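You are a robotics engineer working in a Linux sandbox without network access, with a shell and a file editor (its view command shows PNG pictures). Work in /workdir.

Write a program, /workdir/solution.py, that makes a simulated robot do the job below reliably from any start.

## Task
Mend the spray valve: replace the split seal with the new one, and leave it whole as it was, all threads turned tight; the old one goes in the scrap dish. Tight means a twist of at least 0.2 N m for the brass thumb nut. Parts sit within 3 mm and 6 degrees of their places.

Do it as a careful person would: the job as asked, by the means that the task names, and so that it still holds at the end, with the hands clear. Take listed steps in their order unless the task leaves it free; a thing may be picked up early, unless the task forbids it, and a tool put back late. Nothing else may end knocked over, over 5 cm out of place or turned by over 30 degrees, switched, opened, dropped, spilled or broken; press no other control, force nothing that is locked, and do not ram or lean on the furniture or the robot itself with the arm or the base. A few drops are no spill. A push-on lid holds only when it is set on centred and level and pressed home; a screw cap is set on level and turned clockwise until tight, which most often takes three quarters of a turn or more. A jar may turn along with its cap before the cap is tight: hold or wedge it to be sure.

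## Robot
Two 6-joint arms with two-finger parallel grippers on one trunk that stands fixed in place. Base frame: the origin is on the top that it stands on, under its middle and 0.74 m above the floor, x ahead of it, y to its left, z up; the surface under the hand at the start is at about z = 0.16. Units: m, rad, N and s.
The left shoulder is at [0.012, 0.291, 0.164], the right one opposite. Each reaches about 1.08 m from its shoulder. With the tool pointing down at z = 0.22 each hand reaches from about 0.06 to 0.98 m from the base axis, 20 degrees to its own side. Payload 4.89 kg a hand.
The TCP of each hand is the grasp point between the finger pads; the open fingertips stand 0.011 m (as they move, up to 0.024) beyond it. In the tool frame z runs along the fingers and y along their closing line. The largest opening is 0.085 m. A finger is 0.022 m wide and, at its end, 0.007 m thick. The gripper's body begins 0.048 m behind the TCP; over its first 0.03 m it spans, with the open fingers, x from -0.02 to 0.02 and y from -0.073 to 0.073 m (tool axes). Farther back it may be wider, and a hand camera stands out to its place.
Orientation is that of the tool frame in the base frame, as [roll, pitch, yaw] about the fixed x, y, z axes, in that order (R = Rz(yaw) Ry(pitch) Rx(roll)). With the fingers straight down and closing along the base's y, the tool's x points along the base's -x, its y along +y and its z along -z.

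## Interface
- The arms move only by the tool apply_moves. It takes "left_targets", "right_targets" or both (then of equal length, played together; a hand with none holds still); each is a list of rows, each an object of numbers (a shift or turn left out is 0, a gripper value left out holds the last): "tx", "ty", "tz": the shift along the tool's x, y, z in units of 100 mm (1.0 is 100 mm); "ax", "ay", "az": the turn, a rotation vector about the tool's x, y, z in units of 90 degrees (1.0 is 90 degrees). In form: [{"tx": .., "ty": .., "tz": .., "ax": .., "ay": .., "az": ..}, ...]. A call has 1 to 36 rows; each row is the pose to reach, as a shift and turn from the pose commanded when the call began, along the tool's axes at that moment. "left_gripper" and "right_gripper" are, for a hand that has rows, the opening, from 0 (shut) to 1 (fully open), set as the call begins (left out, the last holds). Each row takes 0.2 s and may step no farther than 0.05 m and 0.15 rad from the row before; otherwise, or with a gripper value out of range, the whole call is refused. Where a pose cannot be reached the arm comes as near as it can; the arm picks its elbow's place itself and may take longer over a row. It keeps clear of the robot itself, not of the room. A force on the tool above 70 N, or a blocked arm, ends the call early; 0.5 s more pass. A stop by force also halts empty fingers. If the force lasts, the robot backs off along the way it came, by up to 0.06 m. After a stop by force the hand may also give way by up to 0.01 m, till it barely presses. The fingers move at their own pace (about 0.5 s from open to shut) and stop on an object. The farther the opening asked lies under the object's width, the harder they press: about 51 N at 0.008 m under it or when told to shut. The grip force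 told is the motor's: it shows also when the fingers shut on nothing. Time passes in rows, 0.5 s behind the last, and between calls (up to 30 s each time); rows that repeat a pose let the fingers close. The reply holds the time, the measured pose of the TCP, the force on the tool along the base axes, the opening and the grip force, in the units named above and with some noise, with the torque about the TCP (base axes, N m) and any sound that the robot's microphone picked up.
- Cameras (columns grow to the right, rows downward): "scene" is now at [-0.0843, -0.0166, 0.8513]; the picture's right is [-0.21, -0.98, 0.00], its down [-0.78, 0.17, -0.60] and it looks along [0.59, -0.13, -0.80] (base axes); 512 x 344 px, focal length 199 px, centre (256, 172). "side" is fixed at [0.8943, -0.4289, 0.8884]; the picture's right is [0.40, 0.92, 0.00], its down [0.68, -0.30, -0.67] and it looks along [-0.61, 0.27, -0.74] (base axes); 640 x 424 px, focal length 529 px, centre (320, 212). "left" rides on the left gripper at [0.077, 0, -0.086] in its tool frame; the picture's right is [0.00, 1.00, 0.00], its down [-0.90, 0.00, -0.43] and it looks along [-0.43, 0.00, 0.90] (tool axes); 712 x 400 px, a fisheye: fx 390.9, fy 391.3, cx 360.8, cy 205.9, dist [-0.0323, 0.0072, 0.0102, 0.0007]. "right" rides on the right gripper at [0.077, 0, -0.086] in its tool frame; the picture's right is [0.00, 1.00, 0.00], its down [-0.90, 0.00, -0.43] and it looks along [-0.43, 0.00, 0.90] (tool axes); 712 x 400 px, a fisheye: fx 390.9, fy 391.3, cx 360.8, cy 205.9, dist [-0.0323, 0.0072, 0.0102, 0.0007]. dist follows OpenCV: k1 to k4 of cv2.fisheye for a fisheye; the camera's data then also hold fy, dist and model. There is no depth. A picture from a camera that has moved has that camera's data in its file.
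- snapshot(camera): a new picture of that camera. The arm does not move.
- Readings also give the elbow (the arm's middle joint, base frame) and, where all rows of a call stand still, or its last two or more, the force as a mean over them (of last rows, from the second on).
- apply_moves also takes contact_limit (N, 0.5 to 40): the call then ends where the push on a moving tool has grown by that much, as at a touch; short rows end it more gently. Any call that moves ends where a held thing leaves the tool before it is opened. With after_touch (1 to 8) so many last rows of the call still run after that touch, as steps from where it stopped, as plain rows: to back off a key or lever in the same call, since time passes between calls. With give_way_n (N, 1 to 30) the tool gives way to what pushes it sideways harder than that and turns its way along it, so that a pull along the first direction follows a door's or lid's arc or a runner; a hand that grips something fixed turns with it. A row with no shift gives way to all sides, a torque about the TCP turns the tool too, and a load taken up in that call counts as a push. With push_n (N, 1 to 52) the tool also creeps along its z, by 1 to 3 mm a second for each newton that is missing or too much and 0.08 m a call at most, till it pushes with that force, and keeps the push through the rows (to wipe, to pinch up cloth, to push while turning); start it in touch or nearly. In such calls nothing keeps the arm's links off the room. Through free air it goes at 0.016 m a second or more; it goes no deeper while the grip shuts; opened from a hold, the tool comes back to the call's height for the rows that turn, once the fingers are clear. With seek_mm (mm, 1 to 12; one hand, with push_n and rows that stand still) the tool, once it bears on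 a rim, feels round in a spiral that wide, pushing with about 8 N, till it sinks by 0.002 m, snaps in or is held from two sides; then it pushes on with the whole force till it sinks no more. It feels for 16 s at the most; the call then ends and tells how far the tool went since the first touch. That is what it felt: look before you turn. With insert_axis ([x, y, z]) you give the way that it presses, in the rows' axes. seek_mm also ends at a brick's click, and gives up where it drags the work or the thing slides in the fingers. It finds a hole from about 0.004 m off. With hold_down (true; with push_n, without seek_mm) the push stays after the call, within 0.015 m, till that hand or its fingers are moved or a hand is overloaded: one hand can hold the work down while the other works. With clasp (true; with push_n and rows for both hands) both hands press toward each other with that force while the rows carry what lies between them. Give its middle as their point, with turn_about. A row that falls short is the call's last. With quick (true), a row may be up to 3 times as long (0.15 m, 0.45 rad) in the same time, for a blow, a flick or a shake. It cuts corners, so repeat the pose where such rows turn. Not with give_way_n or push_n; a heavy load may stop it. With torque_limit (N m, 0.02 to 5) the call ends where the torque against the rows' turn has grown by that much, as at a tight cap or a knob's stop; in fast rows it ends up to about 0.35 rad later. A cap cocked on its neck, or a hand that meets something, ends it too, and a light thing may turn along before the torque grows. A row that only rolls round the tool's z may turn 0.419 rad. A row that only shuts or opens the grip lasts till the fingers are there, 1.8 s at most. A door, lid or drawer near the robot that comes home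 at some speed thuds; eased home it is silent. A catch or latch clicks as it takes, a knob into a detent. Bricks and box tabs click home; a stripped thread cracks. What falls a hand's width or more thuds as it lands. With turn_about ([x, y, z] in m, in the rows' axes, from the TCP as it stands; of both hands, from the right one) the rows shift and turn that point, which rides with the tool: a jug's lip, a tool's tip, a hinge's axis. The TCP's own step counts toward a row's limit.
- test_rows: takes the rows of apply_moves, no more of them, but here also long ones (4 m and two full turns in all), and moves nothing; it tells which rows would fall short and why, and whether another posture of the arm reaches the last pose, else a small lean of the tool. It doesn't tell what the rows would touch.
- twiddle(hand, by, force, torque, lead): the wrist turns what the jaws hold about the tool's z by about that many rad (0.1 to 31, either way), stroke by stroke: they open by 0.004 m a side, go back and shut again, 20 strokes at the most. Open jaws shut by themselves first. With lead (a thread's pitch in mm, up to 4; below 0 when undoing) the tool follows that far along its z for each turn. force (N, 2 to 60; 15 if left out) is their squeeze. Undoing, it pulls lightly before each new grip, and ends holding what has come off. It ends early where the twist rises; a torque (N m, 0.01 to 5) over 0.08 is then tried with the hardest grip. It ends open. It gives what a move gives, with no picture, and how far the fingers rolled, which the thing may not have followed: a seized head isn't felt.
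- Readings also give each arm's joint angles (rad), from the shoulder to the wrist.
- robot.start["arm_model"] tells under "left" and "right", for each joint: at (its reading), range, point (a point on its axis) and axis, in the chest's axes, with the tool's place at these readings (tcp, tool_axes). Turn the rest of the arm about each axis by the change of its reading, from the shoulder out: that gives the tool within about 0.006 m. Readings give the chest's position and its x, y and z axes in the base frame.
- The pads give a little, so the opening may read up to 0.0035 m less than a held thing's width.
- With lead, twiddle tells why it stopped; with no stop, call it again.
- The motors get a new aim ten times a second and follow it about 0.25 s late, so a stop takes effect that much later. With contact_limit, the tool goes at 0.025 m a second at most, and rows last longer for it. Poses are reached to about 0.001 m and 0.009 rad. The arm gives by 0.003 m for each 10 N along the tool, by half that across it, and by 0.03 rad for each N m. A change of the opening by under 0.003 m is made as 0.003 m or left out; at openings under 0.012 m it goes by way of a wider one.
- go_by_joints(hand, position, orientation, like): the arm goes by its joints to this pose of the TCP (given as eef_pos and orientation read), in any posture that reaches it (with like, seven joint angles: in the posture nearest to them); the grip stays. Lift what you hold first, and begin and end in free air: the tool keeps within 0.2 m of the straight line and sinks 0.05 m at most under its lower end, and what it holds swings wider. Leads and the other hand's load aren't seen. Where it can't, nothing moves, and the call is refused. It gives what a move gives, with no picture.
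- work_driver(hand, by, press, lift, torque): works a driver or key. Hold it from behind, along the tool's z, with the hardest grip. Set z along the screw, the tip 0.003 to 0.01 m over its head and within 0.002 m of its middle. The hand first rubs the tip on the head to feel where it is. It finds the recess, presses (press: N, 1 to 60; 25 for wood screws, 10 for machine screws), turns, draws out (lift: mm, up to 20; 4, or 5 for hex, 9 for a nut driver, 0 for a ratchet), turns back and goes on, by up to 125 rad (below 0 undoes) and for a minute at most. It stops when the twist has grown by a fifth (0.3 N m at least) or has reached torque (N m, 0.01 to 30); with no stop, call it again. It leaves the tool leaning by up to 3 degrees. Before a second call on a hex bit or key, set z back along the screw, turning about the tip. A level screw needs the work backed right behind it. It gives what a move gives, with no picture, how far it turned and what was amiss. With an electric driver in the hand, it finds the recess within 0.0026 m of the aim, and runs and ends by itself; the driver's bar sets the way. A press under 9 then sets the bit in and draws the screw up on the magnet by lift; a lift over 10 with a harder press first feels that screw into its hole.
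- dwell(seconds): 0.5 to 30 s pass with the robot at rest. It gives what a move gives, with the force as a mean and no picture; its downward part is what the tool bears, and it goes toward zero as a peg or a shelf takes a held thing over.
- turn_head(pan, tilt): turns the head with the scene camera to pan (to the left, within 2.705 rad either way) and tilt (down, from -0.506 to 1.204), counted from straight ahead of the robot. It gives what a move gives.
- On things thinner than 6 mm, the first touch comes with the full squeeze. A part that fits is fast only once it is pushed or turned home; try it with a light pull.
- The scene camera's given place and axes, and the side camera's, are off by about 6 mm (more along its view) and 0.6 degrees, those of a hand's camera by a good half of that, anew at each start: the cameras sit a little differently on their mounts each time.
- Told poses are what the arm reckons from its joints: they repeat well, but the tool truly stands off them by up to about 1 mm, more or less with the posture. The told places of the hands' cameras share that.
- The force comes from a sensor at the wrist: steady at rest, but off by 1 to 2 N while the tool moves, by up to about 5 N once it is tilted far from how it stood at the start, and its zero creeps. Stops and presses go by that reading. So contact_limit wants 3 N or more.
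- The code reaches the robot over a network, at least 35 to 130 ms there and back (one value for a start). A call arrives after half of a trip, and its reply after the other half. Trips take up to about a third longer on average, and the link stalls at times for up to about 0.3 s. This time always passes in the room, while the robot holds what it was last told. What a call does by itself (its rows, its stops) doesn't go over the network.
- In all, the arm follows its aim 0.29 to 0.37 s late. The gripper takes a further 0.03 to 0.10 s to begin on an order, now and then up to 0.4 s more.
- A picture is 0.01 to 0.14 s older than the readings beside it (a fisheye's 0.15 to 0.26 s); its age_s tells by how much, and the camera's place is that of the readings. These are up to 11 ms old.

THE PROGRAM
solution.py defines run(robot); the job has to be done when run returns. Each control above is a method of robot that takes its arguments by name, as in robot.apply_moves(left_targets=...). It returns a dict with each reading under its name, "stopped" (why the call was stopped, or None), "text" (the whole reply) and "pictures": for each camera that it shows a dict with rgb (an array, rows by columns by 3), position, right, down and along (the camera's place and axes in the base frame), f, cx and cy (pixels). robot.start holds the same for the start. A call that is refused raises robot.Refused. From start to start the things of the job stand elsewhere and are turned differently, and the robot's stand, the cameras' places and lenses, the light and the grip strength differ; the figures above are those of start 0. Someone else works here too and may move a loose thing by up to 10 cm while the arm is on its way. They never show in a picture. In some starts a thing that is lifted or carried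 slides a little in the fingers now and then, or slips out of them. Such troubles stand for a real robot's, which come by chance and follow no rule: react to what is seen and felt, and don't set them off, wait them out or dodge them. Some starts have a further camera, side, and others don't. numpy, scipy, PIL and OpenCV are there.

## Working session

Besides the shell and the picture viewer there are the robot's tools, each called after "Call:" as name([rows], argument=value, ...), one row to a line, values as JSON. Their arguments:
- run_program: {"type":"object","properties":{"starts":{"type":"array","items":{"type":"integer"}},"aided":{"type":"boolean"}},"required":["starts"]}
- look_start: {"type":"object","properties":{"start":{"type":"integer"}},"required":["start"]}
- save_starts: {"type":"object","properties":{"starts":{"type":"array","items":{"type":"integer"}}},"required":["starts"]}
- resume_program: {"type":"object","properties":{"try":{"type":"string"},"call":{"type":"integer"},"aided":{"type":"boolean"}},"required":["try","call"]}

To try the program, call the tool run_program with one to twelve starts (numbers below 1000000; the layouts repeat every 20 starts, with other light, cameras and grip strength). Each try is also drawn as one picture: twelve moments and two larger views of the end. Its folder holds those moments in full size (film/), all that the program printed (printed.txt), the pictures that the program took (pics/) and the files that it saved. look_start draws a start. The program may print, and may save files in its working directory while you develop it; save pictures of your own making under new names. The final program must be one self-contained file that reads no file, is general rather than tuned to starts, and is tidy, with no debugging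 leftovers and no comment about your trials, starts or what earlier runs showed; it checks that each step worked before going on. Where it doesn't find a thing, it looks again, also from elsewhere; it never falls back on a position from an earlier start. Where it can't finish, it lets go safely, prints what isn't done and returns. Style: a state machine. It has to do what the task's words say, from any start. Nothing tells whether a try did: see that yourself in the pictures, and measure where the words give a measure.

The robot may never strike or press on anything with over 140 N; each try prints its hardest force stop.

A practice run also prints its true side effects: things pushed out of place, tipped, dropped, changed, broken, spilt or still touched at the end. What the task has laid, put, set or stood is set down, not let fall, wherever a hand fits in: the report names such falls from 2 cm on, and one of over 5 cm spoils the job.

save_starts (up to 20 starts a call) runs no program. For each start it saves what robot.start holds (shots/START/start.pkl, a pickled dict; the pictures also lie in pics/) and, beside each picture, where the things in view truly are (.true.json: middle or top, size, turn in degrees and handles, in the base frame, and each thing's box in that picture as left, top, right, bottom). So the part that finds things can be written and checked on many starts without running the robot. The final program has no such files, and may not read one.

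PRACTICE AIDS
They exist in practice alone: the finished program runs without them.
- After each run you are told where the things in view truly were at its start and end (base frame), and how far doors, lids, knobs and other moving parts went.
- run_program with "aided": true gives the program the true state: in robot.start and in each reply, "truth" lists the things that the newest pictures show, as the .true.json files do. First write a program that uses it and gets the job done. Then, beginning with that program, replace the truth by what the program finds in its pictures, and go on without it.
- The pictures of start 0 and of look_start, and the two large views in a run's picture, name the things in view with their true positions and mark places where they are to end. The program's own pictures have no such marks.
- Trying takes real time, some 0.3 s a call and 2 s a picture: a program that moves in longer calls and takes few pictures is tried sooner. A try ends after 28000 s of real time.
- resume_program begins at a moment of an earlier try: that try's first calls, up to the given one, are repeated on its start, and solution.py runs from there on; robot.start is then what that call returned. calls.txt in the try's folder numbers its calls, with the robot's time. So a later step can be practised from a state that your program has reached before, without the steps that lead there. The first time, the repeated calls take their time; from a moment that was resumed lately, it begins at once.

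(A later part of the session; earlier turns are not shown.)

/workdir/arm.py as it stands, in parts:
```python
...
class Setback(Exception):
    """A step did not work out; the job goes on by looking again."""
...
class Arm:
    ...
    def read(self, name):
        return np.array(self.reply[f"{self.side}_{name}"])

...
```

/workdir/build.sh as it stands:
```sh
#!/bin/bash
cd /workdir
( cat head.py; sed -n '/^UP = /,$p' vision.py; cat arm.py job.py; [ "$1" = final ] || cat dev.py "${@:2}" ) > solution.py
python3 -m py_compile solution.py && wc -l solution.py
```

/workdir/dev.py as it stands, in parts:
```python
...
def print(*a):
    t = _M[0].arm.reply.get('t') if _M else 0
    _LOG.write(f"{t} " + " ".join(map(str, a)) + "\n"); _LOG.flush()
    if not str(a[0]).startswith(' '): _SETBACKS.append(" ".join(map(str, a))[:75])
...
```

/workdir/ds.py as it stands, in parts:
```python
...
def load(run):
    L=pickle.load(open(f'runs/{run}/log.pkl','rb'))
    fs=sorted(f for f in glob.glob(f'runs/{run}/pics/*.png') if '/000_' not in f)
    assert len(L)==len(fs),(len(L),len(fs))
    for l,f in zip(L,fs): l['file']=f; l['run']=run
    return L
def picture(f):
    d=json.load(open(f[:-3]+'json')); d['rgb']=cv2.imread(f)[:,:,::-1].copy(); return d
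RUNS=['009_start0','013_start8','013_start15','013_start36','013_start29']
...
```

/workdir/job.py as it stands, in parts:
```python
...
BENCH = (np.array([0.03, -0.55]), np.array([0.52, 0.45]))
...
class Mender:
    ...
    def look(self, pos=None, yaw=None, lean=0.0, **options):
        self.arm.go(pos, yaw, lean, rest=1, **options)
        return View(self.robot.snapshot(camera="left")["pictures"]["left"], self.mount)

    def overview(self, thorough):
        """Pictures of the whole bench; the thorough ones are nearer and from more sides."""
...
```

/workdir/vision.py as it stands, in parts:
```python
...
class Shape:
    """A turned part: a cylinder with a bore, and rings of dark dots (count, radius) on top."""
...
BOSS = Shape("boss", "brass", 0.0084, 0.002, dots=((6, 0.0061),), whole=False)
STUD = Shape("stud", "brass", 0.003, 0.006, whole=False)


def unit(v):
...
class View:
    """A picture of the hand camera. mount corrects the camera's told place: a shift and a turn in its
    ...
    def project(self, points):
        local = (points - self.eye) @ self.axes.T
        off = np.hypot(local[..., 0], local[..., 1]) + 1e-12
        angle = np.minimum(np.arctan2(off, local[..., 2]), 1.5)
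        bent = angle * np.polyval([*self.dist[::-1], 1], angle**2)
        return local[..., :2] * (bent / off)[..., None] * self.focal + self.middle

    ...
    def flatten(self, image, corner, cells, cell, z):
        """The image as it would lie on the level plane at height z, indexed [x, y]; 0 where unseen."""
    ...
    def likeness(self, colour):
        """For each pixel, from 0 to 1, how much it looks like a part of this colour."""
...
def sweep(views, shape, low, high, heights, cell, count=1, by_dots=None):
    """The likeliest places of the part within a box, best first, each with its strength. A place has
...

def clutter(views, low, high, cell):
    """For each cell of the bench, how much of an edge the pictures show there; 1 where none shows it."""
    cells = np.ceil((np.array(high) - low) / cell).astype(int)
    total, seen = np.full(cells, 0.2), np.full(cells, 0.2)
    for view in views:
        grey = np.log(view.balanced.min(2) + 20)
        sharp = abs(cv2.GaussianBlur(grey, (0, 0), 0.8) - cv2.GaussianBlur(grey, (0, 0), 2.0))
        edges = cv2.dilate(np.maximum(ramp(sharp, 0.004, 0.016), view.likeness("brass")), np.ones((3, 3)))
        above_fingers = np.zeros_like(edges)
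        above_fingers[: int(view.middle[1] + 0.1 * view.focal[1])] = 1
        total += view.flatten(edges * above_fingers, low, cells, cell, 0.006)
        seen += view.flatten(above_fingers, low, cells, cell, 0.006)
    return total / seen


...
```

```bash
cd /workdir; cat job.py
```

```text
class Goal(Enum):
    ASIDE = "lay aside"
    DISH = "scrap"
    VALVE = "fit"


class State(Enum):
    STOW = auto()
    SURVEY = auto()
    FIND = auto()
    GRASP = auto()
    UNSCREW = auto()
    LAY = auto()
    FIT = auto()
    SCREW = auto()
    RECOVER = auto()
    FINISH = auto()


@dataclass(frozen=True)
class Handling:
    seat: float  # height of the part's middle on the valve
    width: float  # opening of the fingers when they hold it
    squeeze: float  # opening to ask for
    past: float  # how far the fingertips go past its middle


HANDLING = {
    NUT: Handling(0.117, 0.025, 0.012, 0.004),
    FACE: Handling(0.1005, 0.051, 0.047, 0.005),
    DIFFUSER: Handling(0.1035, 0.038, 0.034, 0.0028),
    OLD_SEAL: Handling(0.0945, 0.025, 0.025, 0.003),
    NEW_SEAL: Handling(0.0945, 0.029, 0.029, 0.003),
}
STEPS = (
    (NUT, Goal.ASIDE), (FACE, Goal.ASIDE), (DIFFUSER, Goal.ASIDE), (OLD_SEAL, Goal.DISH),
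    (NEW_SEAL, Goal.VALVE), (DIFFUSER, Goal.VALVE), (FACE, Goal.VALVE), (NUT, Goal.VALVE), (OLD_SEAL, Goal.DISH),
)
SOFT = (OLD_SEAL, NEW_SEAL)
DISH = Shape("scrap dish", "brass", 0.056, 0.025)

BOSS_Z, STUD_Z, STUD_TOP, LOOSE_NUT_Z = 0.0968, 0.1142, 0.119, 0.123
PITCH, STROKE = 0.001, 5.4
STROKE_RISE = PITCH * STROKE / (2 * np.pi)
TIGHT = 0.2
SAFE_Z, CLEAR_Z = 0.165, 0.40
LEAN_RANGE = (-0.78, 1.05)
BENCH = (np.array([0.03, -0.55]), np.array([0.52, 0.45]))
PARKING = (np.array([0.12, -0.36]), np.array([0.37, 0.28]))
SURE, LIKELY = 0.6, 0.4
TRIES = 10


def level_distance(a, b):
    return float(np.linalg.norm(a[:2] - b[:2]))


def half_depth(shape, tilt):
    """How far a part that is tilted so much reaches below its middle."""
    return shape.radius * abs(np.sin(tilt)) + shape.height / 2 * abs(np.cos(tilt))


def open_for(shape):
    return 2 * shape.radius + 0.017


def hand_balls(opening):
    """The open hand as balls (x, y, z, radius) in the tool's axes."""
    side, tip = opening / 2, finger_reach(opening)
    finger = [(x, side + 0.004, tip - 0.004, 0.004) for x in (-0.007, 0.007)]
    finger += [(0, side + 0.012, -0.015, 0.012), (0, 0.053, -0.055, 0.02)]
    body = [(0, 0, -0.11, 0.045), (0, 0, -0.2, 0.05), (0, 0, -0.28, 0.07), (0.077, 0, -0.1, 0.035)]
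    return np.array(finger + [(x, -y, z, r) for x, y, z, r in finger] + body)


class Mender:
    """The job as a state machine. Each step is find, grasp, lay or fit, and find again to check it."""

    def __init__(self, robot):
        self.robot = robot
        self.arm, self.idle_arm = Arm(robot, "left"), Arm(robot, "right")
        self.mount = np.zeros(8)
        self.valve = self.handle = self.dish = self.bench_clutter = None
        self.where = {}
        self.stack = [OLD_SEAL, DIFFUSER, FACE, NUT]
        self.threaded, self.tight = True, False
        self.held = self.landmark = None
        self.step, self.tries, self.tried = 0, 0, []

    @property
    def part(self):
        return STEPS[self.step][0]

    @property
    def goal(self):
        return STEPS[self.step][1]

    def run(self):
        state = State.STOW
        while state is not State.FINISH:
            try:
                state = getattr(self, state.name.lower())()
            except (Setback, self.robot.Refused) as trouble:
                print(f"{state.name.lower()} ({self.part.name}): {trouble}")
                self.tries += 1
                state = State.RECOVER if self.tries < TRIES else State.FINISH
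        self.finish()

    # ---- states

    def stow(self):
        """Swings the right arm out of the way; the left one does the whole job."""
        for arm in (self.idle_arm, self.arm):
            arm.go([*arm.pos[:2], CLEAR_Z], lean=0.0, opening=FULL_OPENING)
        self.idle_arm.swing(-2.25, 0.53, CLEAR_Z)
        return State.SURVEY

    def survey(self):
        """Finds the valve, the dish and the new seal, and calibrates the hand camera on the valve."""
        views = self.overview(thorough=self.tries > 0)
        for near, _ in sweep(views, FACE, *BENCH, [HANDLING[FACE].seat], 0.004, count=3):
            close = self.calibrate_at(near)
            if close:
                break
        else:
            raise Setback("the valve is not seen")
        for view in views:
            view.remount(self.mount)
        self.bench_clutter = clutter(views + close, *PARKING, 0.002)
        self.find_handle(views + close)
        self.dish = sweep(views, DISH, *BENCH, [0.015], 0.004)[0][0]
        self.where[NEW_SEAL] = Pose(sweep(views, NEW_SEAL, *BENCH, [0.005, 0.0125], 0.002)[0][0], UP)
        return State.FIND

    def find(self):
        """Looks where the part of this step is, and decides what it needs."""
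        pose = self.where[self.part] = self.sight(self.part)
        if self.fulfilled(pose):
            if self.goal is Goal.VALVE:
                self.stack.append(self.part)
            self.step, self.tries, self.tried = self.step + 1, 0, []
            return State.FIND if self.step < len(STEPS) else State.FINISH
        if self.part is NUT and self.threaded:
            return State.UNSCREW
        if self.part is NUT and self.goal is Goal.VALVE and level_distance(pose.centre, self.valve) < 0.003 \
                and pose.centre[2] > STUD_TOP - 0.004 and pose.tilt < 0.2:
            return State.SCREW
        return State.GRASP

    def grasp(self):
        """Takes the part across its diameter, as it lies, and lifts it."""
        part, pose, arm = self.part, self.where[self.part], self.arm
        pos, yaw, lean, then_lean = self.plan_grasp(part, pose)
        self.tried.append((pose.centre, yaw))
        self.descend_around(pos, yaw, lean, open_for(part))
        if part in self.stack:
            self.stack.remove(part)
        arm.grip(HANDLING[part].squeeze)
        if not self.holds():
            self.landmark = None
            raise Setback("the fingers closed on nothing")
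        self.tried.pop()
        self.take(pose)
        if not arm.move(arm.pos + 0.035 * UP, step=0.005, contact_limit=2 * TOUCH):
            if arm.touched:
                self.let_go()
            raise Setback("it did not come up")
        arm.rise(SAFE_Z + 0.025 * abs(then_lean))
        if abs(then_lean - lean) > 0.01:
            arm.go(lean=then_lean)
        return self.carry_state()

    def unscrew(self):
        """Undoes the nut stroke by stroke until a light pull lifts it."""
        arm, pose = self.arm, self.where[NUT]
        first, last = self.at_nut(pose)
        needed = np.ceil((LOOSE_NUT_Z - pose.centre[2]) / STROKE_RISE)
        pos = arm.pos
        for stroke in range(1, int(needed) + 7):
            arm.go(pos, arm.yaw, opening=0.034)
            arm.go(yaw=first)
            self.grip_nut()
            arm.go(pos + STROKE_RISE * UP, last)
            if stroke > needed and arm.move(arm.pos + 0.006 * UP, step=0.0005, contact_limit=TOUCH):
                self.threaded, self.tight = False, False
                if NUT in self.stack:
                    self.stack.remove(NUT)
                self.where[NUT] = Pose(np.array([*self.valve[:2], LOOSE_NUT_Z]), UP)
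                self.take(Pose(self.where[NUT].centre + (0.006 + STROKE_RISE) * UP, UP))
                arm.rise(SAFE_Z, step=0.02)
                return self.carry_state()
        raise Setback("the nut does not come off")

    def lay(self):
        """Sets the held part down, in the dish if it is scrap and else on a free spot of the bench."""
        part, arm = self.part, self.arm
        if self.goal is Goal.DISH:
            spot, yaw = self.sight_dish(), 0.0
        else:
            spot, yaw = self.plan_parking(part)
        turn = attitude(yaw, arm.lean)
        offset, axis = turn.apply(self.held.centre), turn.apply(self.held.axis)
        bottom = offset[2] - half_depth(part, np.arccos(np.clip(axis[2], -1, 1)))
        arm.go([*(spot[:2] - offset[:2]), arm.pos[2]], yaw)
        self.check_hold()
        if not arm.lower(-bottom - 0.006) or arm.pos[2] + bottom > 0.025:
            self.tried.append((spot, None))
            raise Setback("it did not come to rest on the bench")
        self.where[part] = Pose(arm.pos + offset, axis)
        self.let_go()
        return State.FIND

    def fit(self):
        """Measures the held part and the stud in one picture, and lowers the one over the other."""
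        part, arm = self.part, self.arm
        view = self.sight_stud()
        self.check_hold()
        slant = self.measure_held(view)
        if slant is None:
            return State.LAY
        offset = attitude(arm.yaw, -slant).apply(self.held.centre)
        seat = (LOOSE_NUT_Z if part is NUT else HANDLING[part].seat) - offset[2]
        arm.go([*(self.valve[:2] - offset[:2]), arm.pos[2]], lean=-slant)
        arm.go([*arm.pos[:2], STUD_TOP + part.height / 2 + 0.007 - offset[2]], rest=1)
        arm.lower(seat - 0.004)
        if arm.pos[2] > seat + 0.004 and part not in SOFT:
            arm.move(rest=2, push_n=8, seek_mm=3)
        self.check_hold()
        if arm.pos[2] > seat + (0.012 if part in SOFT else 0.005):
            raise Setback("it does not go over the stud")
        self.where[part] = Pose(arm.pos + offset, UP)
        self.let_go()
        return State.FIND

    def screw(self):
        """Runs the nut down the stud and turns it tight."""
        arm = self.arm
        last, first = self.at_nut(self.where[NUT])
        pos, self.threaded = arm.pos, True
        for _ in range(11):
            arm.go(pos + STROKE_RISE * UP, arm.yaw, opening=0.034)
            arm.go(yaw=first)
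            self.grip_nut()
            if not arm.move(pos, last, torque_limit=0.15):
                break
        else:
            raise Setback("the thread does not take")
        for limit in (0.32, 0.32, 0.28, 0.25):
            arm.go(pos, arm.yaw, opening=0.034)
            arm.go(yaw=first)
            zero = arm.read("wrist_torque")[2]
            self.grip_nut()
            stopped = not arm.move(yaw=first - 3.5, turn=0.1, torque_limit=limit)
            twist = arm.read("wrist_torque")[2] - zero
            print(f"twist {twist:.2f} N m")
            if stopped and twist > 1.15 * TIGHT:
                self.tight = True
                self.where[NUT] = Pose(np.array([*self.valve[:2], HANDLING[NUT].seat]), UP)
                self.let_go()
                return State.FIND
        raise Setback("the nut does not get tight")

    def recover(self):
        """Gets the hand back up after a setback, with the part if it still has it."""
        if self.held is not None and self.holds():
            self.arm.rise(SAFE_Z + 0.025 * abs(self.arm.lean), step=0.01)
            return self.carry_state()
        self.let_go(self.held is None)
        return State.FIND if self.dish is not None else State.STOW

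    def finish(self):
        """Sets down whatever is still held, takes the hand away and tells what is left undone."""
        for action in (self.lay, self.let_go) if self.held is not None and self.holds() else (self.let_go,):
            try:
                action()
            except (Setback, self.robot.Refused) as trouble:
                print(f"finish: {trouble}")
        self.arm.move([*self.arm.pos[:2], 0.3], lean=0.0)
        left = [f"{goal.value} the {part.name}" for part, goal in STEPS[self.step: -1] or STEPS[self.step:]]
        print("Not done: " + ", ".join(left) if left else "The valve is mended and the split seal is in the dish.")

    # ---- looking

    def look(self, pos=None, yaw=None, lean=0.0, **options):
        self.arm.go(pos, yaw, lean, rest=1, **options)
        return View(self.robot.snapshot(camera="left")["pictures"]["left"], self.mount)

    def overview(self, thorough):
        """Pictures of the whole bench; the thorough ones are nearer and from more sides."""
        if thorough:
            poses = [([0.33, y, 0.25], 0.6) for y in (0.27, 0.07, -0.13, -0.33)]
            poses += [([0.33, y, 0.25], 0.1) for y in (-0.33, -0.13, 0.07, 0.27)]
        else:
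            poses = [([0.37, y, 0.32], 0.44) for y in (0.17, -0.07, -0.31)]
        self.arm.rise(poses[0][0][2])
        return [self.look(pos, 0.0, lean) for pos, lean in poses]

    def calibrate_at(self, near):
        """Calibrates the camera on the spray face, if that is near; gives the pictures taken."""
        self.mount = np.zeros(8)
        views, tools = [self.look([*near[:2], 0.23], 0.0)], [self.arm.measured]
        pose, share = face_by_dots(views[0], near)
        if share < 0.4:
            return None
        near = np.array([*pose.centre[:2], near[2]])
        for yaw in (1.4, 0.0, -1.4, -2.8):
            views.append(self.look([*near[:2], 0.15], yaw))
            tools.append(self.arm.measured)
        found = calibrate(views, tools, near)
        if found is None:
            return None
        self.mount, self.valve = found[0], found[1].centre
        self.where[NUT] = self.seated(NUT)
        return views

    def find_handle(self, views):
        """The way that the valve's blue handle points from its head."""
        angles = np.linspace(-np.pi, np.pi, 72, endpoint=False)
        points = np.array([[[*self.valve[:2], 0.02] + r * heading(a) for r in np.arange(0.05, 0.12, 0.01)] for a in angles])
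        blue = [sample(v.likeness("blue"), v.project(points)) * v.shows(v.project(points)) for v in views]
        self.handle = heading(angles[np.mean(blue, axis=(0, 2)).argmax()])

    def seated(self, part):
        return Pose(np.array([*self.valve[:2], HANDLING[part].seat]), UP)

    def two_views(self, near):
        """Two pictures of a place from above, from different sides."""
        pos = np.array([*near[:2], max(SAFE_Z, near[2] + 0.05)])
        self.arm.rise(pos[2])
        pairs = [(a, a + b) for a in np.arange(-1.3, 1.4, 0.325) for b in (-1.3, 1.3) if abs(a + b) < 1.4]
        yaws = min(pairs, key=lambda pair: 0.05 * abs(pair[0] - self.arm.yaw) + sum(
            self.crowding(pos, yaw, 0.0, FULL_OPENING) + 0.05 * yaw**2 for yaw in pair))
        return [self.look(pos, yaw) for yaw in yaws]

    def examine(self, shape, near, within=0.02):
        """The pose of a part that should be near a place, and how well the pictures bear it out."""
        try:
            pose, mark = locate(self.two_views(near), shape, near, within)
        except Setback:
            return None, 0.0
        if shape is not FACE and pose.axis[2] < 0:
            pose = Pose(pose.centre, -pose.axis)
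        return pose, mark

    def sight(self, part):
        """Finds a part: first where it was last, then all over the bench."""
        self.arm.grip(open_for(part))
        if part in self.stack:
            self.sight_valve()
            return self.seated(part)
        last = self.where[part].centre
        best = self.examine(part, last)
        if best[1] < SURE and part is OLD_SEAL and self.on_valve(last) and self.landmark:
            self.sight_valve()
            return self.seated(part)
        if best[1] < SURE:
            places = sweep(self.overview(thorough=True), part, *BENCH, np.arange(0.005, 0.135, 0.008), 0.002, count=10)
            places = [p for p, strength in places if strength > 0.08 and (p[2] < 0.04 or level_distance(p, self.valve) < 0.17)]
            for place in places[:4]:
                best = max(best, self.examine(part, place), key=lambda found: found[1])
                if best[1] >= SURE:
                    break
        if best[1] < LIKELY:
            raise Setback("it is not seen")
        self.landmark = (part, best[0])
        return best[0]

    def top_of_valve(self):
        """What shows best on the valve as it is now, and its height."""
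        for part in (FACE, DIFFUSER):
            if part in self.stack:
                return part, HANDLING[part].seat
        return BOSS, BOSS_Z

    def track_valve(self, views, near, within):
        """Measures the valve's axis in the pictures. Tells whether it showed."""
        shape, z = self.top_of_valve()
        (centre, _), = sweep(views, shape, near[:2] - within, near[:2] + within, [z], 0.0005, by_dots=True)
        pose = refine(views, shape, Pose(centre, UP), FINE, 2)
        if np.mean([dots_found(view, shape, pose) for view in views]) < 0.45:
            return False
        if level_distance(pose.centre, self.valve) > 0.01:
            self.valve = pose.centre
            self.find_handle(views)
        self.valve, self.landmark = pose.centre, (shape, pose)
        return True

    def sight_valve(self):
        """Finds the valve again: first where it was, then all over the bench."""
        if self.track_valve(self.two_views(self.valve), self.valve, 0.03):
            return
        shape, z = self.top_of_valve()
        for near, _ in sweep(self.overview(thorough=True), shape, *BENCH, [z], 0.002, count=3):
            if self.track_valve(self.two_views(near), near, 0.03):
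                return
        raise Setback("the valve is not seen")

    def sight_stud(self):
        """Measures where the stud is, from beside the valve so that the held part doesn't hide it."""
        for _ in range(2):
            yaw = min(np.arange(-1.2, 1.3, 0.3), key=lambda y: 0.1 * abs(y) + self.crowding(
                np.array([*self.valve[:2], 0.12]), y, 0.0, FULL_OPENING, beside_valve=False))
            view = self.look([*self.valve[:2], SAFE_Z] + 0.035 * heading(yaw), yaw)
            if self.track_valve([view], self.valve, 0.012):
                if self.landmark[0] is not BOSS:
                    guess = Pose(np.array([*self.valve[:2], STUD_Z]), UP)
                    stud = refine([view], STUD, guess, ((4, True),) + FINE, 2)
                    if level_distance(stud.centre, self.valve) < 0.0012:
                        self.valve = stud.centre
                return view
            self.check_hold()
            self.sight_valve()
        raise Setback("the stud is not seen")

    def sight_dish(self):
        """Finds the dish again: first where it was, then all over the bench."""
        for _ in range(3):
            view = self.look([*self.dish[:2], 0.2] + 0.03 * heading(0.0), 0.0, self.arm.lean)
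            (near, strength), = sweep([view], DISH, self.dish[:2] - 0.12, self.dish[:2] + 0.12, [0.015], 0.002)
            if strength < 0.3:
                lean = self.arm.lean
                near = sweep(self.overview(thorough=False), DISH, *BENCH, [0.015], 0.004)[0][0]
                self.arm.go(lean=lean)
            moved, self.dish = level_distance(near, self.dish), near
            if strength > 0.5 and moved < 0.015:
                return near
        raise Setback("the dish is not seen")

    def measure_held(self, view):
        """Measures how the part sits in the fingers. Gives its slant there, or None if it needs a new grip."""
        at, turn = self.arm.measured
        guess = Pose(at + turn.apply(self.held.centre), UP)
        if self.part in SOFT:
            pose = refine([view], self.part, guess, COARSE, 2)
            self.held = Pose(turn.inv().apply(pose.centre - at), self.held.axis)
            return 0.0 if level_distance(pose.centre, guess.centre) < 0.008 else None
        pose, mark = fit([view], self.part, guess, 3)
        tilted = fit([view], self.part, pose) if mark > LIKELY else locate([view], self.part, guess.centre, 0.012)
        slant = float(np.arctan2(tilted[0].axis @ heading(self.arm.yaw), tilted[0].axis[2]))
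        if abs(slant) < 0.09 and mark > LIKELY:
            slant = 0.0
        else:
            pose, mark = tilted
        if mark < 0.3:
            return None
        self.held = Pose(turn.inv().apply(pose.centre - at), turn.inv().apply(pose.axis))
        return slant if abs(slant) < 0.3 else None

    # ---- judging and planning

    def on_valve(self, point):
        return level_distance(point, self.valve) < 0.035 and point[2] > 0.08

    def fulfilled(self, pose):
        """Whether the part of this step is where the step wants it."""
        part, centre = self.part, pose.centre
        if self.goal is Goal.ASIDE:
            others = [(s, p) for s, p in self.where.items() if s is not part and s not in self.stack]
            apart = all(level_distance(centre, p.centre) > part.radius + s.radius for s, p in others)
            return apart and centre[2] < 0.04 and level_distance(centre, self.valve) > 0.06
        if self.goal is Goal.DISH:
            return centre[2] < 0.025 and level_distance(centre, self.dish) < 0.03
        off = centre - self.seated(part).centre
        return np.hypot(*off[:2]) < 0.003 and abs(off[2]) < 0.0022 and pose.tilt < 0.1 and (part is not NUT or self.tight)

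    def obstacles(self, beside_valve):
        """What the hand has to keep clear of, as upright cylinders (x, y, radius, top)."""
        things = [(*self.arm.base, 0.12, 1.0), (*self.idle_arm.base, 0.12, 1.0), (0.0, 0.0, 0.07, 1.0), (0.0, 0.0, 9.0, -0.01)]
        if beside_valve:
            things += [(*self.valve[:2], 0.028, 0.125), (*self.valve[:2], 0.042, 0.055)]
            things += [(*(self.valve + r * self.handle)[:2], 0.018, 0.05) for r in (0.06, 0.09, 0.12, 0.15)]
        things += [(*pose.centre[:2], shape.radius, pose.centre[2] + half_depth(shape, pose.tilt))
                   for shape, pose in self.where.items() if shape is not self.part and shape not in self.stack]
        return np.array(things)

    def crowding(self, pos, yaw, lean, opening, beside_valve=True):
        """How much the hand, coming straight down to this pose, would crowd other things; 0 if not."""
        balls, things = hand_balls(opening), self.obstacles(beside_valve)
        points = pos + attitude(yaw, lean).apply(balls[:, :3])
        aside = np.linalg.norm(points[:, None, :2] - things[:, :2], axis=-1) - things[:, 2]
        above = points[:, 2:] - things[:, 3]
        gaps = np.where((aside > 0) & (above > 0), np.hypot(aside, above), np.maximum(aside, above)) - balls[:, 3:]
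        leaflet = max(BENCH[1][0] - 0.15, pos[0] + 0.03) + 0.7 * points[:, 2] - points[:, 0] - balls[:, 3]
        return float(np.sum(np.maximum(1 - np.append(gaps, leaflet) / 0.008, 0)))

    def plan_grasp(self, part, pose):
        """The tool's place, yaw and lean for taking the part, and the lean that then rights it."""
        handling, options = HANDLING[part], []
        upside_down = pose.tilt > np.pi / 2
        if min(pose.tilt, np.pi - pose.tilt) < 0.12:
            yaws, pose = np.arange(-2.88, 1.6, 0.24), Pose(pose.centre, -UP if upside_down else UP)
        else:
            yaws = np.arctan2(pose.axis[1], pose.axis[0]) + np.pi * np.arange(-2, 2)
        for yaw in (y for y in yaws if -3.0 < y < 1.7):
            slant = np.arctan2(pose.axis @ heading(yaw) + 1e-9, pose.axis[2])
            left = 0.0 if abs(slant) < 0.8 else 0.35 if abs(slant) < 1.95 else 1.45
            righting = slant - np.sign(slant) * left
            for lean in [0.0] if pose.tilt == 0 else [righting, *np.linspace(*LEAN_RANGE, 21)]:
                if not all(LEAN_RANGE[0] <= angle <= LEAN_RANGE[1] for angle in (lean, lean - righting)):
                    continue
                room = (half_depth(part, pose.tilt) - 0.0015 - 0.011 * abs(np.sin(lean))) / np.cos(lean)
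                past = handling.past if abs(lean - slant) < 0.1 else min(room, handling.past + 0.002)
                pos = pose.centre + attitude(yaw, lean).apply(UP * (past - finger_reach(handling.width)))
                again = sum(np.cos(yaw - y) ** 4 for place, y in self.tried
                            if y is not None and level_distance(place, pose.centre) < 0.01)
                cost = self.crowding(pos, yaw, lean, open_for(part), not self.on_valve(pose.centre))
                cost += again + 0.1 * abs(yaw) + 0.2 * abs(lean) + 0.5 * abs(lean - righting) + 200 * max(0.002 - past, 0)
                options.append((cost, pos, yaw, lean, lean - righting))
        if not options:
            raise Setback("there is no way to take it")
        return min(options, key=lambda option: option[0])[1:]

    def plan_parking(self, part):
        """A flat, free spot of the bench near the valve, and the yaw for setting the part down there."""
        rough = cv2.filter2D(self.bench_clutter, -1, ring_kernel(0.002, -0.002, part.radius + 0.012, 0.04)[0])[::5, ::5]
        spots = np.stack(np.meshgrid(*(np.arange(n) * 0.01 for n in rough.shape), indexing="ij"), -1) + PARKING[0]
        taken = [(self.valve, 0.11), (self.dish, 0.12), (self.idle_arm.base, 0.22), (np.zeros(2), 0.17)]
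        taken += [(self.valve + r * self.handle, 0.085) for r in (0.06, 0.12)]
        taken += [(pose.centre, 0.075) for shape, pose in self.where.items() if shape is not part]
        taken += [(place, 0.05) for place, yaw in self.tried if yaw is None]
        cost = 5 * rough + np.linalg.norm(spots - self.valve[:2], axis=-1)
        for place, room in taken:
            cost += 30 * np.maximum(room - np.linalg.norm(spots - place[:2], axis=-1), 0)
        options = []
        for index in np.argsort(cost, axis=None)[:60:3]:
            spot = np.array([*spots.reshape(-1, 2)[index], part.height / 2])
            for yaw in np.arange(-2.8, 1.7, 0.4):
                pos = spot - attitude(yaw, self.arm.lean).apply(self.held.centre)
                options.append((cost.flat[index] + 0.1 * abs(yaw) + self.crowding(pos, yaw, self.arm.lean, open_for(part)), spot, yaw))
        return min(options, key=lambda option: option[0])[1:]

    # ---- handling

    def carry_state(self):
        return State.FIT if self.goal is Goal.VALVE and self.held.axis[2] < -0.99 else State.LAY

    def holds(self):
        return self.arm.read("grip_force") > (0.7 if self.part in SOFT else 6) and self.arm.read("grip_width") > 0.018

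    def check_hold(self):
        if not self.holds():
            raise Setback("it is no longer in the fingers")

    def take(self, pose):
        at, turn = self.arm.measured
        self.held = Pose(turn.inv().apply(pose.centre - at), turn.inv().apply(pose.axis))

    def let_go(self, open_fingers=True):
        self.held = None
        if open_fingers:
            self.arm.grip(max(open_for(self.part), self.arm.read("grip_width")) if self.step < len(STEPS) else FULL_OPENING)
        self.arm.rise(SAFE_Z, step=0.025)

    def descend_around(self, pos, yaw, lean, opening):
        """Brings the open fingers down round a part, and makes sure that it is still there."""
        arm = self.arm
        above = max(SAFE_Z + 0.025 * abs(lean), pos[2] + 0.02)
        arm.rise(above, opening=opening)
        arm.go([*pos[:2], above], yaw, lean)
        if arm.lower(pos[2]):
            if arm.pos[2] > pos[2] + 0.0025:
                raise Setback("something is in the way of the fingers")
            arm.go(arm.pos + 0.002 * UP)
        shape, pose = self.landmark
        view = self.look(lean=arm.lean)
        now = refine([view], shape, pose, ((5, False),) + FINE, 2)
        mark = dots_found(view, shape, now) if shape is BOSS else agreement([view], shape, now)
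        if mark < 0.25 or level_distance(now.centre, pose.centre) > 0.003:
            self.tried = self.tried[:-1]
            raise Setback("it has been moved")

    def at_nut(self, pose):
        """Brings the open fingers round the nut on the stud; gives the yaws between which the wrist rolls."""
        handling = HANDLING[NUT]
        z = handling.seat - handling.past + finger_reach(handling.width)
        self.descend_around(np.array([*self.valve[:2], z]), float(np.clip(self.arm.yaw, -1.3, 1.3)), 0.0, open_for(NUT))
        middle = self.arm.yaw - self.arm.wrist
        return middle - STROKE / 2, middle + STROKE / 2

    def grip_nut(self):
        self.arm.grip(0.0)
        if not self.holds():
            raise Setback("the nut is not between the fingers")


def run(robot):
    Mender(robot).run()
```

```bash
cd /workdir; cat dev.py; cat ds.py; cat t_find.py
```

```text
# ---------------- development only
import builtins, pickle, time, traceback
_LOG = open("log.txt", "w"); _PICS = []; _TRUTH = {}; _real_print = builtins.print; _SETBACKS = []
_N = {'thumb nut': 'brass thumb nut', 'spray face': 'spray face', 'diffuser': 'diffuser', 'new seal': 'new seal', 'split seal': 'split seal'}
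_M = []
def print(*a):
    t = _M[0].arm.reply.get('t') if _M else 0
    _LOG.write(f"{t} " + " ".join(map(str, a)) + "\n"); _LOG.flush()
    if not str(a[0]).startswith(' '): _SETBACKS.append(" ".join(map(str, a))[:75])
def _mm(v): return "[" + " ".join(f"{x*1000:.1f}" for x in v) + "]"
def _truth(shape):
    t = _TRUTH.get(_N.get(shape.name)); return f"true {_mm(t['centre'])} t{t.get('tilt')}" if t else ""
def _wrap(name, after):
    f = getattr(Mender, name)
    def g(self, *a, **k):
        r = f(self, *a, **k); after(self, r, *a, **k); return r
    setattr(Mender, name, g)
def _state(name):
    f = getattr(Mender, name)
    def g(self):
        print(f" == {name} {STEPS[min(self.step, len(STEPS)-1)][0].name} call {_CALLS[0]}"); return f(self)
    setattr(Mender, name, g)
for _s in State: _state(_s.name.lower())
_CALLS = [0]
class _Robot:
    def __init__(s, r): s.r = r; s.start = r.start; s.Refused = r.Refused
    def snapshot(s, **k):
        r = s.r.snapshot(**k); _CALLS[0] += 1; T = {t['name']: t for t in r.get('truth', [])}; _TRUTH.update(T); m = _M[0]
        import inspect
        _PICS.append(dict(call=_CALLS[0], tag=[f.function for f in inspect.stack(0)[2:6]], part=STEPS[min(m.step, len(STEPS)-1)][0].name, truth=T, mount=m.mount.copy(), at=m.arm.measured[0], ori=m.arm.read('orientation')))
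        pickle.dump(_PICS, open('log.pkl', 'wb')); return r
    def apply_moves(s, **k):
        r = s.r.apply_moves(**k); _CALLS[0] += 1
        extra = {a: b for a, b in r.items() if not a.startswith(('left', 'right', 'chest', 'head', 'truth', 'pictures', 'text', 'stopped', 'stops so')) and a != 't'}
        if r['stopped'] or extra or 'contact_limit' in k or 'torque_limit' in k:
            print(f"      {_CALLS[0]} {_mm(r['left_eef_pos'])} F{r['left_contact_force']} T{r['left_wrist_torque'][2]} w{r['left_grip_width']} g{r['left_grip_force']} q{r['left_joint angles'][6]} {(r['stopped'] or '')[15:50]} {str(extra)[:150] if extra else ''}")
        return r
_wrap('examine', lambda s, r, shape, near, *a: print(f"   examine {_mm(near)} -> " + (f"{_mm(r[0].centre)} t{np.degrees(r[0].tilt):.0f} mark {r[1]:.2f} " if r[0] else "none ") + _truth(shape) + f" pic {_CALLS[0]}"))
_wrap('track_valve', lambda s, r, *a: print(f"   track {r} {_mm(s.valve)}"))
_wrap('sight_stud', lambda s, r: print(f"   stud {_mm(s.valve)} pic {_CALLS[0]}"))
_wrap('sight_dish', lambda s, r: print(f"   dish {_mm(r)} true {_TRUTH.get('scrap dish', {}).get('centre')}"))
_wrap('measure_held', lambda s, r, v: print(f"   held {_mm(s.held.centre)} slant {r if r is None else round(r, 2)} w{s.arm.read('grip_width')} g{s.arm.read('grip_force')}"))
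_wrap('plan_grasp', lambda s, r, *a: print(f"   plan {_mm(r[0])} {np.round(r[1:], 2)}"))
_wrap('plan_parking', lambda s, r, *a: print(f"   park {_mm(r[0])} {r[1]:.2f}"))
_wrap('calibrate_at', lambda s, r, n: print(f"   calib {_mm(n)} {bool(r)} {_mm(s.mount)}"))
_wrap('find_handle', lambda s, r, n: print(f"   handle {np.degrees(np.arctan2(-s.handle[1], -s.handle[0])):.0f} true {_TRUTH.get('clamped spray valve', {}).get('yaw')}"))
def run(robot):
    try:
        m = Mender(_Robot(robot)); _M.append(m); m.run()
    except Exception:
        print(traceback.format_exc()); _real_print(traceback.format_exc()[-600:])
    _real_print(" | ".join(_SETBACKS)[-900:])
import pickle,glob,json,cv2,numpy as np
def load(run):
    L=pickle.load(open(f'runs/{run}/log.pkl','rb'))
    fs=sorted(f for f in glob.glob(f'runs/{run}/pics/*.png') if '/000_' not in f)
    assert len(L)==len(fs),(len(L),len(fs))
    for l,f in zip(L,fs): l['file']=f; l['run']=run
    return L
def picture(f):
    d=json.load(open(f[:-3]+'json')); d['rgb']=cv2.imread(f)[:,:,::-1].copy(); return d
RUNS=['009_start0','013_start8','013_start15','013_start36','013_start29']
def files(tags,runs=RUNS):
    return [l['file'] for r in runs for t in tags for l in load(r) if l['tag']==t]
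from t_dims2 import *
import time
ims=[]
SN={'nut':'brass thumb nut','face':'spray face','diffuser':'diffuser','split':'split seal'}
for run in RUNS:
    LL=load(run); L={l['tag']:l for l in LL}
    jobs=[(n,['high_'+n,'hover_'+n]) for n in list(NAMES)[:4]]+[(n,['left_'+k]) for k,n in SN.items()]
    for name,tags in jobs:
        T=L[tags[-1]]['truth'].get(name); shape=NAMES[name]
        if not T: continue
        V=[View(picture(L[t]['file']),M[run]) for t in tags]; c=np.array(T['centre']); t0=time.time()
        p,s=locate(V,shape,c+[.006,-.005,.004],.02)
        print(run[4:],name[:8],len(V),np.round((p.centre-c)*1e3,1),'tilt',round(np.degrees(p.tilt)),T['tilt'],'score',round(s,2),f'{time.time()-t0:.1f}s')
        if s<.75 or np.linalg.norm(p.centre-c)>.0025 or T['tilt']: ims.append(draw(V[-1],shape,p))
sheet(ims,'v/a.png',6)
```

```bash
cd /workdir; python3 - <<'E'
from ds import *
for r in RUNS[:2]: print([l['tag'] for l in load(r)])
E
cat t_dims2.py | head -40
```

```text
['overview', 'overview', 'scene', 'cal', 'cal', 'cal', 'cal', 'cal', 'cal', 'cal', 'cal', 'cal', 'cal', 'held_nut', 'carry_nut', 'set_nut', 'left_nut', 'valve_face', 'on_face', 'held_face', 'carry_face', 'set_face', 'left_face', 'valve_diffuser', 'on_diffuser', 'held_diffuser', 'carry_diffuser', 'set_diffuser', 'left_diffuser', 'valve_split', 'on_split', 'held_split', 'carry_split', 'set_split', 'left_split', 'high_new seal', 'hover_new seal', 'around_new seal', 'gripped_new seal', 'held_new seal', 'valve_before_new seal', 'over_new seal', 'fitted_new seal', 'after_seal', 'high_diffuser', 'hover_diffuser', 'around_diffuser', 'gripped_diffuser', 'held_diffuser', 'valve_before_diffuser', 'over_diffuser', 'fitted_diffuser', 'after_diffuser', 'high_spray face', 'hover_spray face', 'around_spray face',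 'gripped_spray face', 'held_spray face', 'valve_before_spray face', 'over_spray face', 'fitted_spray face', 'after_face', 'high_brass thumb nut', 'hover_brass thumb nut', 'around_brass thumb nut', 'gripped_brass thumb nut', 'held_brass thumb nut', 'valve_before_brass thumb nut', 'over_brass thumb nut', 'fitted_brass thumb nut']
['overview', 'overview', 'scene', 'cal', 'cal', 'cal', 'cal', 'cal', 'cal', 'cal', 'cal', 'cal', 'cal', 'held_nut', 'carry_nut', 'set_nut', 'left_nut', 'valve_face', 'on_face', 'held_face', 'carry_face', 'set_face', 'left_face', 'valve_diffuser', 'on_diffuser', 'held_diffuser', 'carry_diffuser', 'set_diffuser', 'left_diffuser', 'valve_split', 'on_split', 'held_split', 'carry_split', 'set_split', 'left_split', 'high_new seal', 'hover_new seal', 'around_new seal', 'gripped_new seal', 'held_new seal', 'valve_before_new seal', 'over_new seal', 'fitted_new seal', 'after_seal', 'high_diffuser', 'hover_diffuser', 'around_diffuser', 'gripped_diffuser', 'held_diffuser', 'valve_before_diffuser', 'over_diffuser', 'fitted_diffuser', 'after_diffuser', 'high_spray face', 'hover_spray face', 'around_spray face', 'gripped_spray face', 'held_spray face', 'valve_before_spray face', 'over_spray face', 'fitted_spray face', 'after_face', 'high_brass thumb nut', 'hover_brass thumb nut', 'around_brass thumb nut', 'gripped_brass thumb nut', 'held_brass thumb nut', 'valve_before_brass thumb nut', 'over_brass thumb nut', 'fitted_brass thumb nut']
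from ds import *
from vision import *
import vision, dataclasses
M=pickle.load(open('mounts.pkl','rb'))
def draw(v,shape,pose,S=5,R=None):
    c=v.project(pose.centre); R=R or int(shape.radius/np.linalg.norm(pose.centre-v.eye)*391*1.5+6)
    A=np.array([[280/(2*R),0,140-c[0]*280/(2*R)],[0,280/(2*R),140-c[1]*280/(2*R)]])
    im=cv2.warpAffine(v.rgb.astype(np.uint8),A,(280,280),flags=cv2.INTER_CUBIC)[:,:,::-1].copy()
    for m,col in ((match_edges(v,shape,pose,1.5,False),(0,255,0)),(match_dots(v,shape,pose,1.5),(255,0,255))):
        p=v.project(pose.centre+m[0]@pose.frame)@A[:,:2].T+A[:,2]
        for q,w in zip(p,m[3]): cv2.circle(im,tuple(np.round(q*16).astype(int)),16,col if w>.3 else (0,0,255),-1,cv2.LINE_AA,4)
    return im
def sheet(ims,out,cols=5):
    while len(ims)%cols: ims.append(ims[0]*0)
    cv2.imwrite(out,np.vstack([np.hstack(ims[i:i+cols]) for i in range(0,len(ims),cols)]))
NAMES={'brass thumb nut':NUT,'spray face':FACE,'diffuser':DIFFUSER,'new seal':NEW_SEAL,'split seal':OLD_SEAL}
if __name__=='__main__':
  ims=[]
  for name,shape in list(NAMES.items())[:4]:
    sets=[]
    for run in RUNS:
        L={l['tag']:l for l in load(run)}
        tags=[t+name for t in ('high_','hover_','around_')]
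        if any(name not in L[t]['truth'] for t in tags): continue
        T=[L[t]['truth'][name] for t in tags]
        if np.ptp([t['centre'] for t in T],axis=0).max()>.0011 or T[0]['tilt'] or T[0]['centre'][2]>.02 or (run=='013_start29' and name=='spray face'): continue
        V=[View(picture(L[t]['file']),M[run]) for t in tags]
        p=refine(V,shape,Pose(np.array(T[0]['centre']),UP),[(4,False),(2,False),(1.5,False)])
        print(name,run,np.round(p.centre*1e3,2),T[0]['centre'],'tilt',round(np.degrees(p.tilt),1))
        sets.append((V,p))
        if len(sets)<=2 : ims+=[draw(v,shape,p) for v in V]
    # radial residual by ring
    rows={}
    for V,p in sets:
        for v in V:
            for m in (match_edges(v,shape,p,1.5,False),match_dots(v,shape,p,1.5)):
                if not len(m[0]): continue
                P=m[0]; rad=unit(P*[1,1,0]); W=p.centre+P@p.frame
                g=np.sum(m[1]*(v.project(W+1e-3*rad@p.frame)-v.project(W)),1); gz=np.sum(m[1]*(v.project(W+1e-3*p.axis)-v.project(W)),1); e=np.sum(m[1]*(m[2]-v.project(W)),1)
                for a,b,c,d,w in zip(P,g,gz,e,m[3]):
```

```bash
cd /workdir; python3 - <<'E'
import re
s=open('vision.py').read()
s=s.replace('''STUD = Shape("stud", "brass", 0.003, 0.006, whole=False)
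''','''STUD = Shape("stud", "brass", 0.003, 0.006, whole=False)
DISH = Shape("scrap dish", "brass", 0.056, 0.025)
''')
s=s.replace('''def clutter(views''','''def dish_middle(view, near):
    """The middle of the dish from its outline, or None if it doesn't show whole about near."""
    cell, corner = 0.002, near[:2] - 0.18
    flat = view.flatten(view.likeness(DISH.colour), corner, np.array([180, 180]), cell, DISH.height)
    for blob in cv2.findContours((flat > 0.4).astype(np.uint8), cv2.RETR_EXTERNAL, cv2.CHAIN_APPROX_SIMPLE)[0]:
        (y, x), sides, _ = cv2.minAreaRect(blob)
        if 0.085 < min(sides) * cell and max(sides) * cell < 0.145:
            return np.array([*corner + cell * np.array([x, y]), 0.0])
    return None


def clutter(views''')
open('vision.py','w').write(s)
s=open('job.py').read()
s=s.replace('''DISH = Shape("scrap dish", "brass", 0.056, 0.025)
''','')
a=s.index('        for _ in range(3):\n            view = self.look([*self.dish'); b=s.index('    def measure_held')
s=s[:a]+'''        lean = self.arm.lean
        for thorough in (False, True, None):
            middle = dish_middle(self.look([*self.dish[:2], 0.23], 0.0, lean), self.dish)
            if middle is not None:
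                self.dish = middle
                return middle
            if thorough is not None:
                self.dish = sweep(self.overview(thorough), DISH, *BENCH, [0.015], 0.004)[0][0]
        raise Setback("the dish is not seen")

'''+s[b:]
open('job.py','w').write(s)
E
cat > t_dish.py <<'E'
from ds import *
from vision import *
M=pickle.load(open('mounts.pkl','rb'))
for run in RUNS:
    for l in load(run):
        T=l['truth'].get('scrap dish')
        if T and l['tag'] in('overview','carry_split','carry_face','carry_diffuser'):
            v=View(picture(l['file']),np.pad(M[run],(0,2))); c=np.array(T['centre'])
            r=dish_middle(v,c+.02)
            print(run,l['tag'],None if r is None else np.round((r-c)[:2]*1e3), np.round(v.project(c)))
E
python3 t_dish.py
```

```text
009_start0 overview [-1.  1.] [404. 256.]
009_start0 carry_diffuser None [760.  65.]
009_start0 carry_split [0. 2.] [362.  26.]
013_start8 overview [ 0. -0.] [366. 146.]
013_start8 overview [ 0. -6.] [602. 153.]
013_start8 carry_face None [760.  -7.]
013_start8 carry_split None [366.  34.]
013_start15 overview [-0. -1.] [512. 272.]
013_start15 carry_split None [363.  33.]
013_start36 overview [ 0. -2.] [502. 289.]
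013_start36 carry_split None [354.  36.]
013_start29 overview [-0.  2.] [422. 212.]
013_start29 carry_face None [766.  74.]
013_start29 carry_split [1. 1.] [359.  35.]
```

```bash
cd /workdir; ./build.sh dev
```

```text
1190 solution.py
```

Call:
run_program(starts=[0,8,15], aided=true)

```text
start 0: the program ran to its end; ended at 1141 s after 875 calls; force stops 0; side effects: none; picture: runs/014_start0/film.png
truly, at the start (base frame, m): clamped spray valve middle [0.287, -0.062, 0.059], turned -106.0 degrees; new seal middle [0.27, -0.272, 0.013], turned 149.0 degrees; spray face middle [0.271, -0.115, 0.1], turned -106.0 degrees; brass thumb nut middle [0.271, -0.115, 0.117], turned -106.0 degrees; spv scrap top [0.326, 0.146, 0.004], turned -123.0 degrees; spray valve leaflet middle [0.519, -0.076, 0.133], turned -90.0 degrees; scrap dish middle [0.326, 0.146, 0.013], turned -123.0 degrees
truly, at the end (base frame, m): clamped spray valve middle [0.286, -0.062, 0.059], turned -106.0 degrees; new seal middle [0.27, -0.115, 0.094], turned 147.0 degrees; spray face middle [0.27, -0.115, 0.1], turned -107.0 degrees; brass thumb nut middle [0.27, -0.115, 0.117], turned 87.0 degrees; split seal middle [0.324, 0.148, 0.009], turned -108.0 degrees; spv scrap top [0.326, 0.146, 0.004], turned -123.0 degrees; spray valve leaflet middle [0.519, -0.076, 0.133], turned -90.0 degrees; spares board middle [0.306, -0.274, 0.004], turned -81.0 degrees; scrap dish middle [0.326, 0.146, 0.013], turned -123.0 degrees
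survey (thumb nut): the pose is out of reach | twist -0.19 N m | twist -0.36 N m | twist -0.16 N m | twist -0.19 N m | screw (thumb nut): the nut does not get tight | unscrew (thumb nut): it has been moved | unscrew (thumb nut): it has been moved | find (thumb nut): it is not seen | find (thumb nut): it is not seen | find (thumb nut): it is not seen | unscrew (thumb nut): it has been moved | unscrew (thumb nut): it has been moved | find (thumb nut): it is not seen | find (thumb nut): it is not seen | Not done: fit the thumb nut

start 8: the program ran to its end; ended at 601 s after 405 calls; force stops 0; side effects: none; picture: runs/014_start8/film.png
truly, at the start (base frame, m): clamped spray valve middle [0.171, -0.095, 0.059], turned -142.0 degrees; new seal middle [0.199, -0.323, 0.013], turned -143.0 degrees; spray face middle [0.127, -0.129, 0.1], turned -142.0 degrees; brass thumb nut middle [0.127, -0.129, 0.117], turned -142.0 degrees; spv scrap top [0.207, 0.103, 0.004], turned -86.0 degrees; spray valve leaflet middle [0.464, -0.15, 0.133], turned -89.0 degrees; spares board middle [0.251, -0.297, 0.004], turned -92.0 degrees; scrap dish middle [0.207, 0.103, 0.013], turned -86.0 degrees
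truly, at the end (base frame, m): clamped spray valve middle [0.171, -0.095, 0.059], turned -143.0 degrees; new seal middle [0.127, -0.129, 0.095], turned -20.0 degrees; diffuser middle [0.301, -0.12, 0.005], turned -143.0 degrees; spray face middle [0.259, -0.279, 0.018], turned -142.0 degrees; brass thumb nut middle [0.241, -0.169, 0.006], turned 104.0 degrees; split seal middle [0.204, 0.103, 0.009], turned -144.0 degrees; spv scrap top [0.207, 0.103, 0.004], turned -86.0 degrees; spray valve leaflet middle [0.464, -0.15, 0.133], turned -89.0 degrees; spares board middle [0.251, -0.297, 0.004], turned -92.0 degrees; scrap dish middle [0.207, 0.103, 0.013], turned -86.0 degrees
survey (thumb nut): the pose is out of reach | grasp (diffuser): it has been moved | grasp (diffuser): it has been moved | grasp (diffuser): it has been moved | grasp (diffuser): it has been moved | grasp (diffuser): it has been moved | grasp (diffuser): it has been moved | grasp (diffuser): it has been moved | grasp (diffuser): it has been moved | grasp (diffuser): it has been moved | grasp (diffuser): it has been moved | Not done: fit the diffuser, fit the spray face, fit the thumb nut

start 15: the program ran to its end; ended at 3074 s after 1911 calls; force stops 0; side effects: none; picture: runs/014_start15/film.png
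truly, at the start (base frame, m): clamped spray valve middle [0.325, 0.035, 0.059], turned -76.0 degrees; new seal middle [0.339, -0.121, 0.01], turned 115.0 degrees; spray face middle [0.339, -0.018, 0.1], turned -76.0 degrees; brass thumb nut middle [0.339, -0.018, 0.117], turned -76.0 degrees; spv scrap top [0.339, 0.268, 0.004], turned -81.0 degrees; spray valve leaflet middle [0.554, -0.033, 0.133], turned -91.0 degrees; spares board middle [0.312, -0.195, 0.004], turned -97.0 degrees; scrap dish middle [0.339, 0.268, 0.013], turned -81.0 degrees
truly, at the end (base frame, m): clamped spray valve middle [0.322, 0.033, 0.059], turned -79.0 degrees; new seal middle [0.333, -0.021, 0.094], turned 25.0 degrees; spray face middle [0.332, -0.022, 0.101], turned -78.0 degrees; brass thumb nut middle [0.332, -0.021, 0.117], turned -16.0 degrees; split seal middle [0.337, 0.268, 0.009], turned -72.0 degrees; spv scrap top [0.339, 0.268, 0.004], turned -81.0 degrees; spray valve leaflet middle [0.554, -0.033, 0.133], turned -91.0 degrees; spares board middle [0.312, -0.195, 0.004], turned -97.0 degrees; scrap dish middle [0.339, 0.268, 0.013], turned -81.0 degrees
 m | twist -0.30 N m | screw (thumb nut): the nut does not get tight | unscrew (thumb nut): it has been moved | twist -0.41 N m | twist -0.46 N m | twist -0.31 N m | twist -0.21 N m | screw (thumb nut): the nut does not get tight | twist -0.25 N m | twist -0.27 N m | twist -0.31 N m | twist -0.31 N m | screw (thumb nut): the nut does not get tight | twist -0.17 N m | twist -0.28 N m | twist -0.31 N m | twist -0.26 N m | screw (thumb nut): the nut does not get tight | twist -0.30 N m | twist -0.31 N m | twist -0.20 N m | twist -0.25 N m | screw (thumb nut): the nut does not get tight | twist -0.29 N m | twist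 -0.30 N m | twist -0.31 N m | twist -0.21 N m | screw (thumb nut): the nut does not get tight | unscrew (thumb nut): it has been moved | twist -0.36 N m | twist -0.41 N m | twist -0.28 N m | twist -0.31 N m | screw (thumb nut): the nut does not get tight | Not done: fit the thumb nut
```

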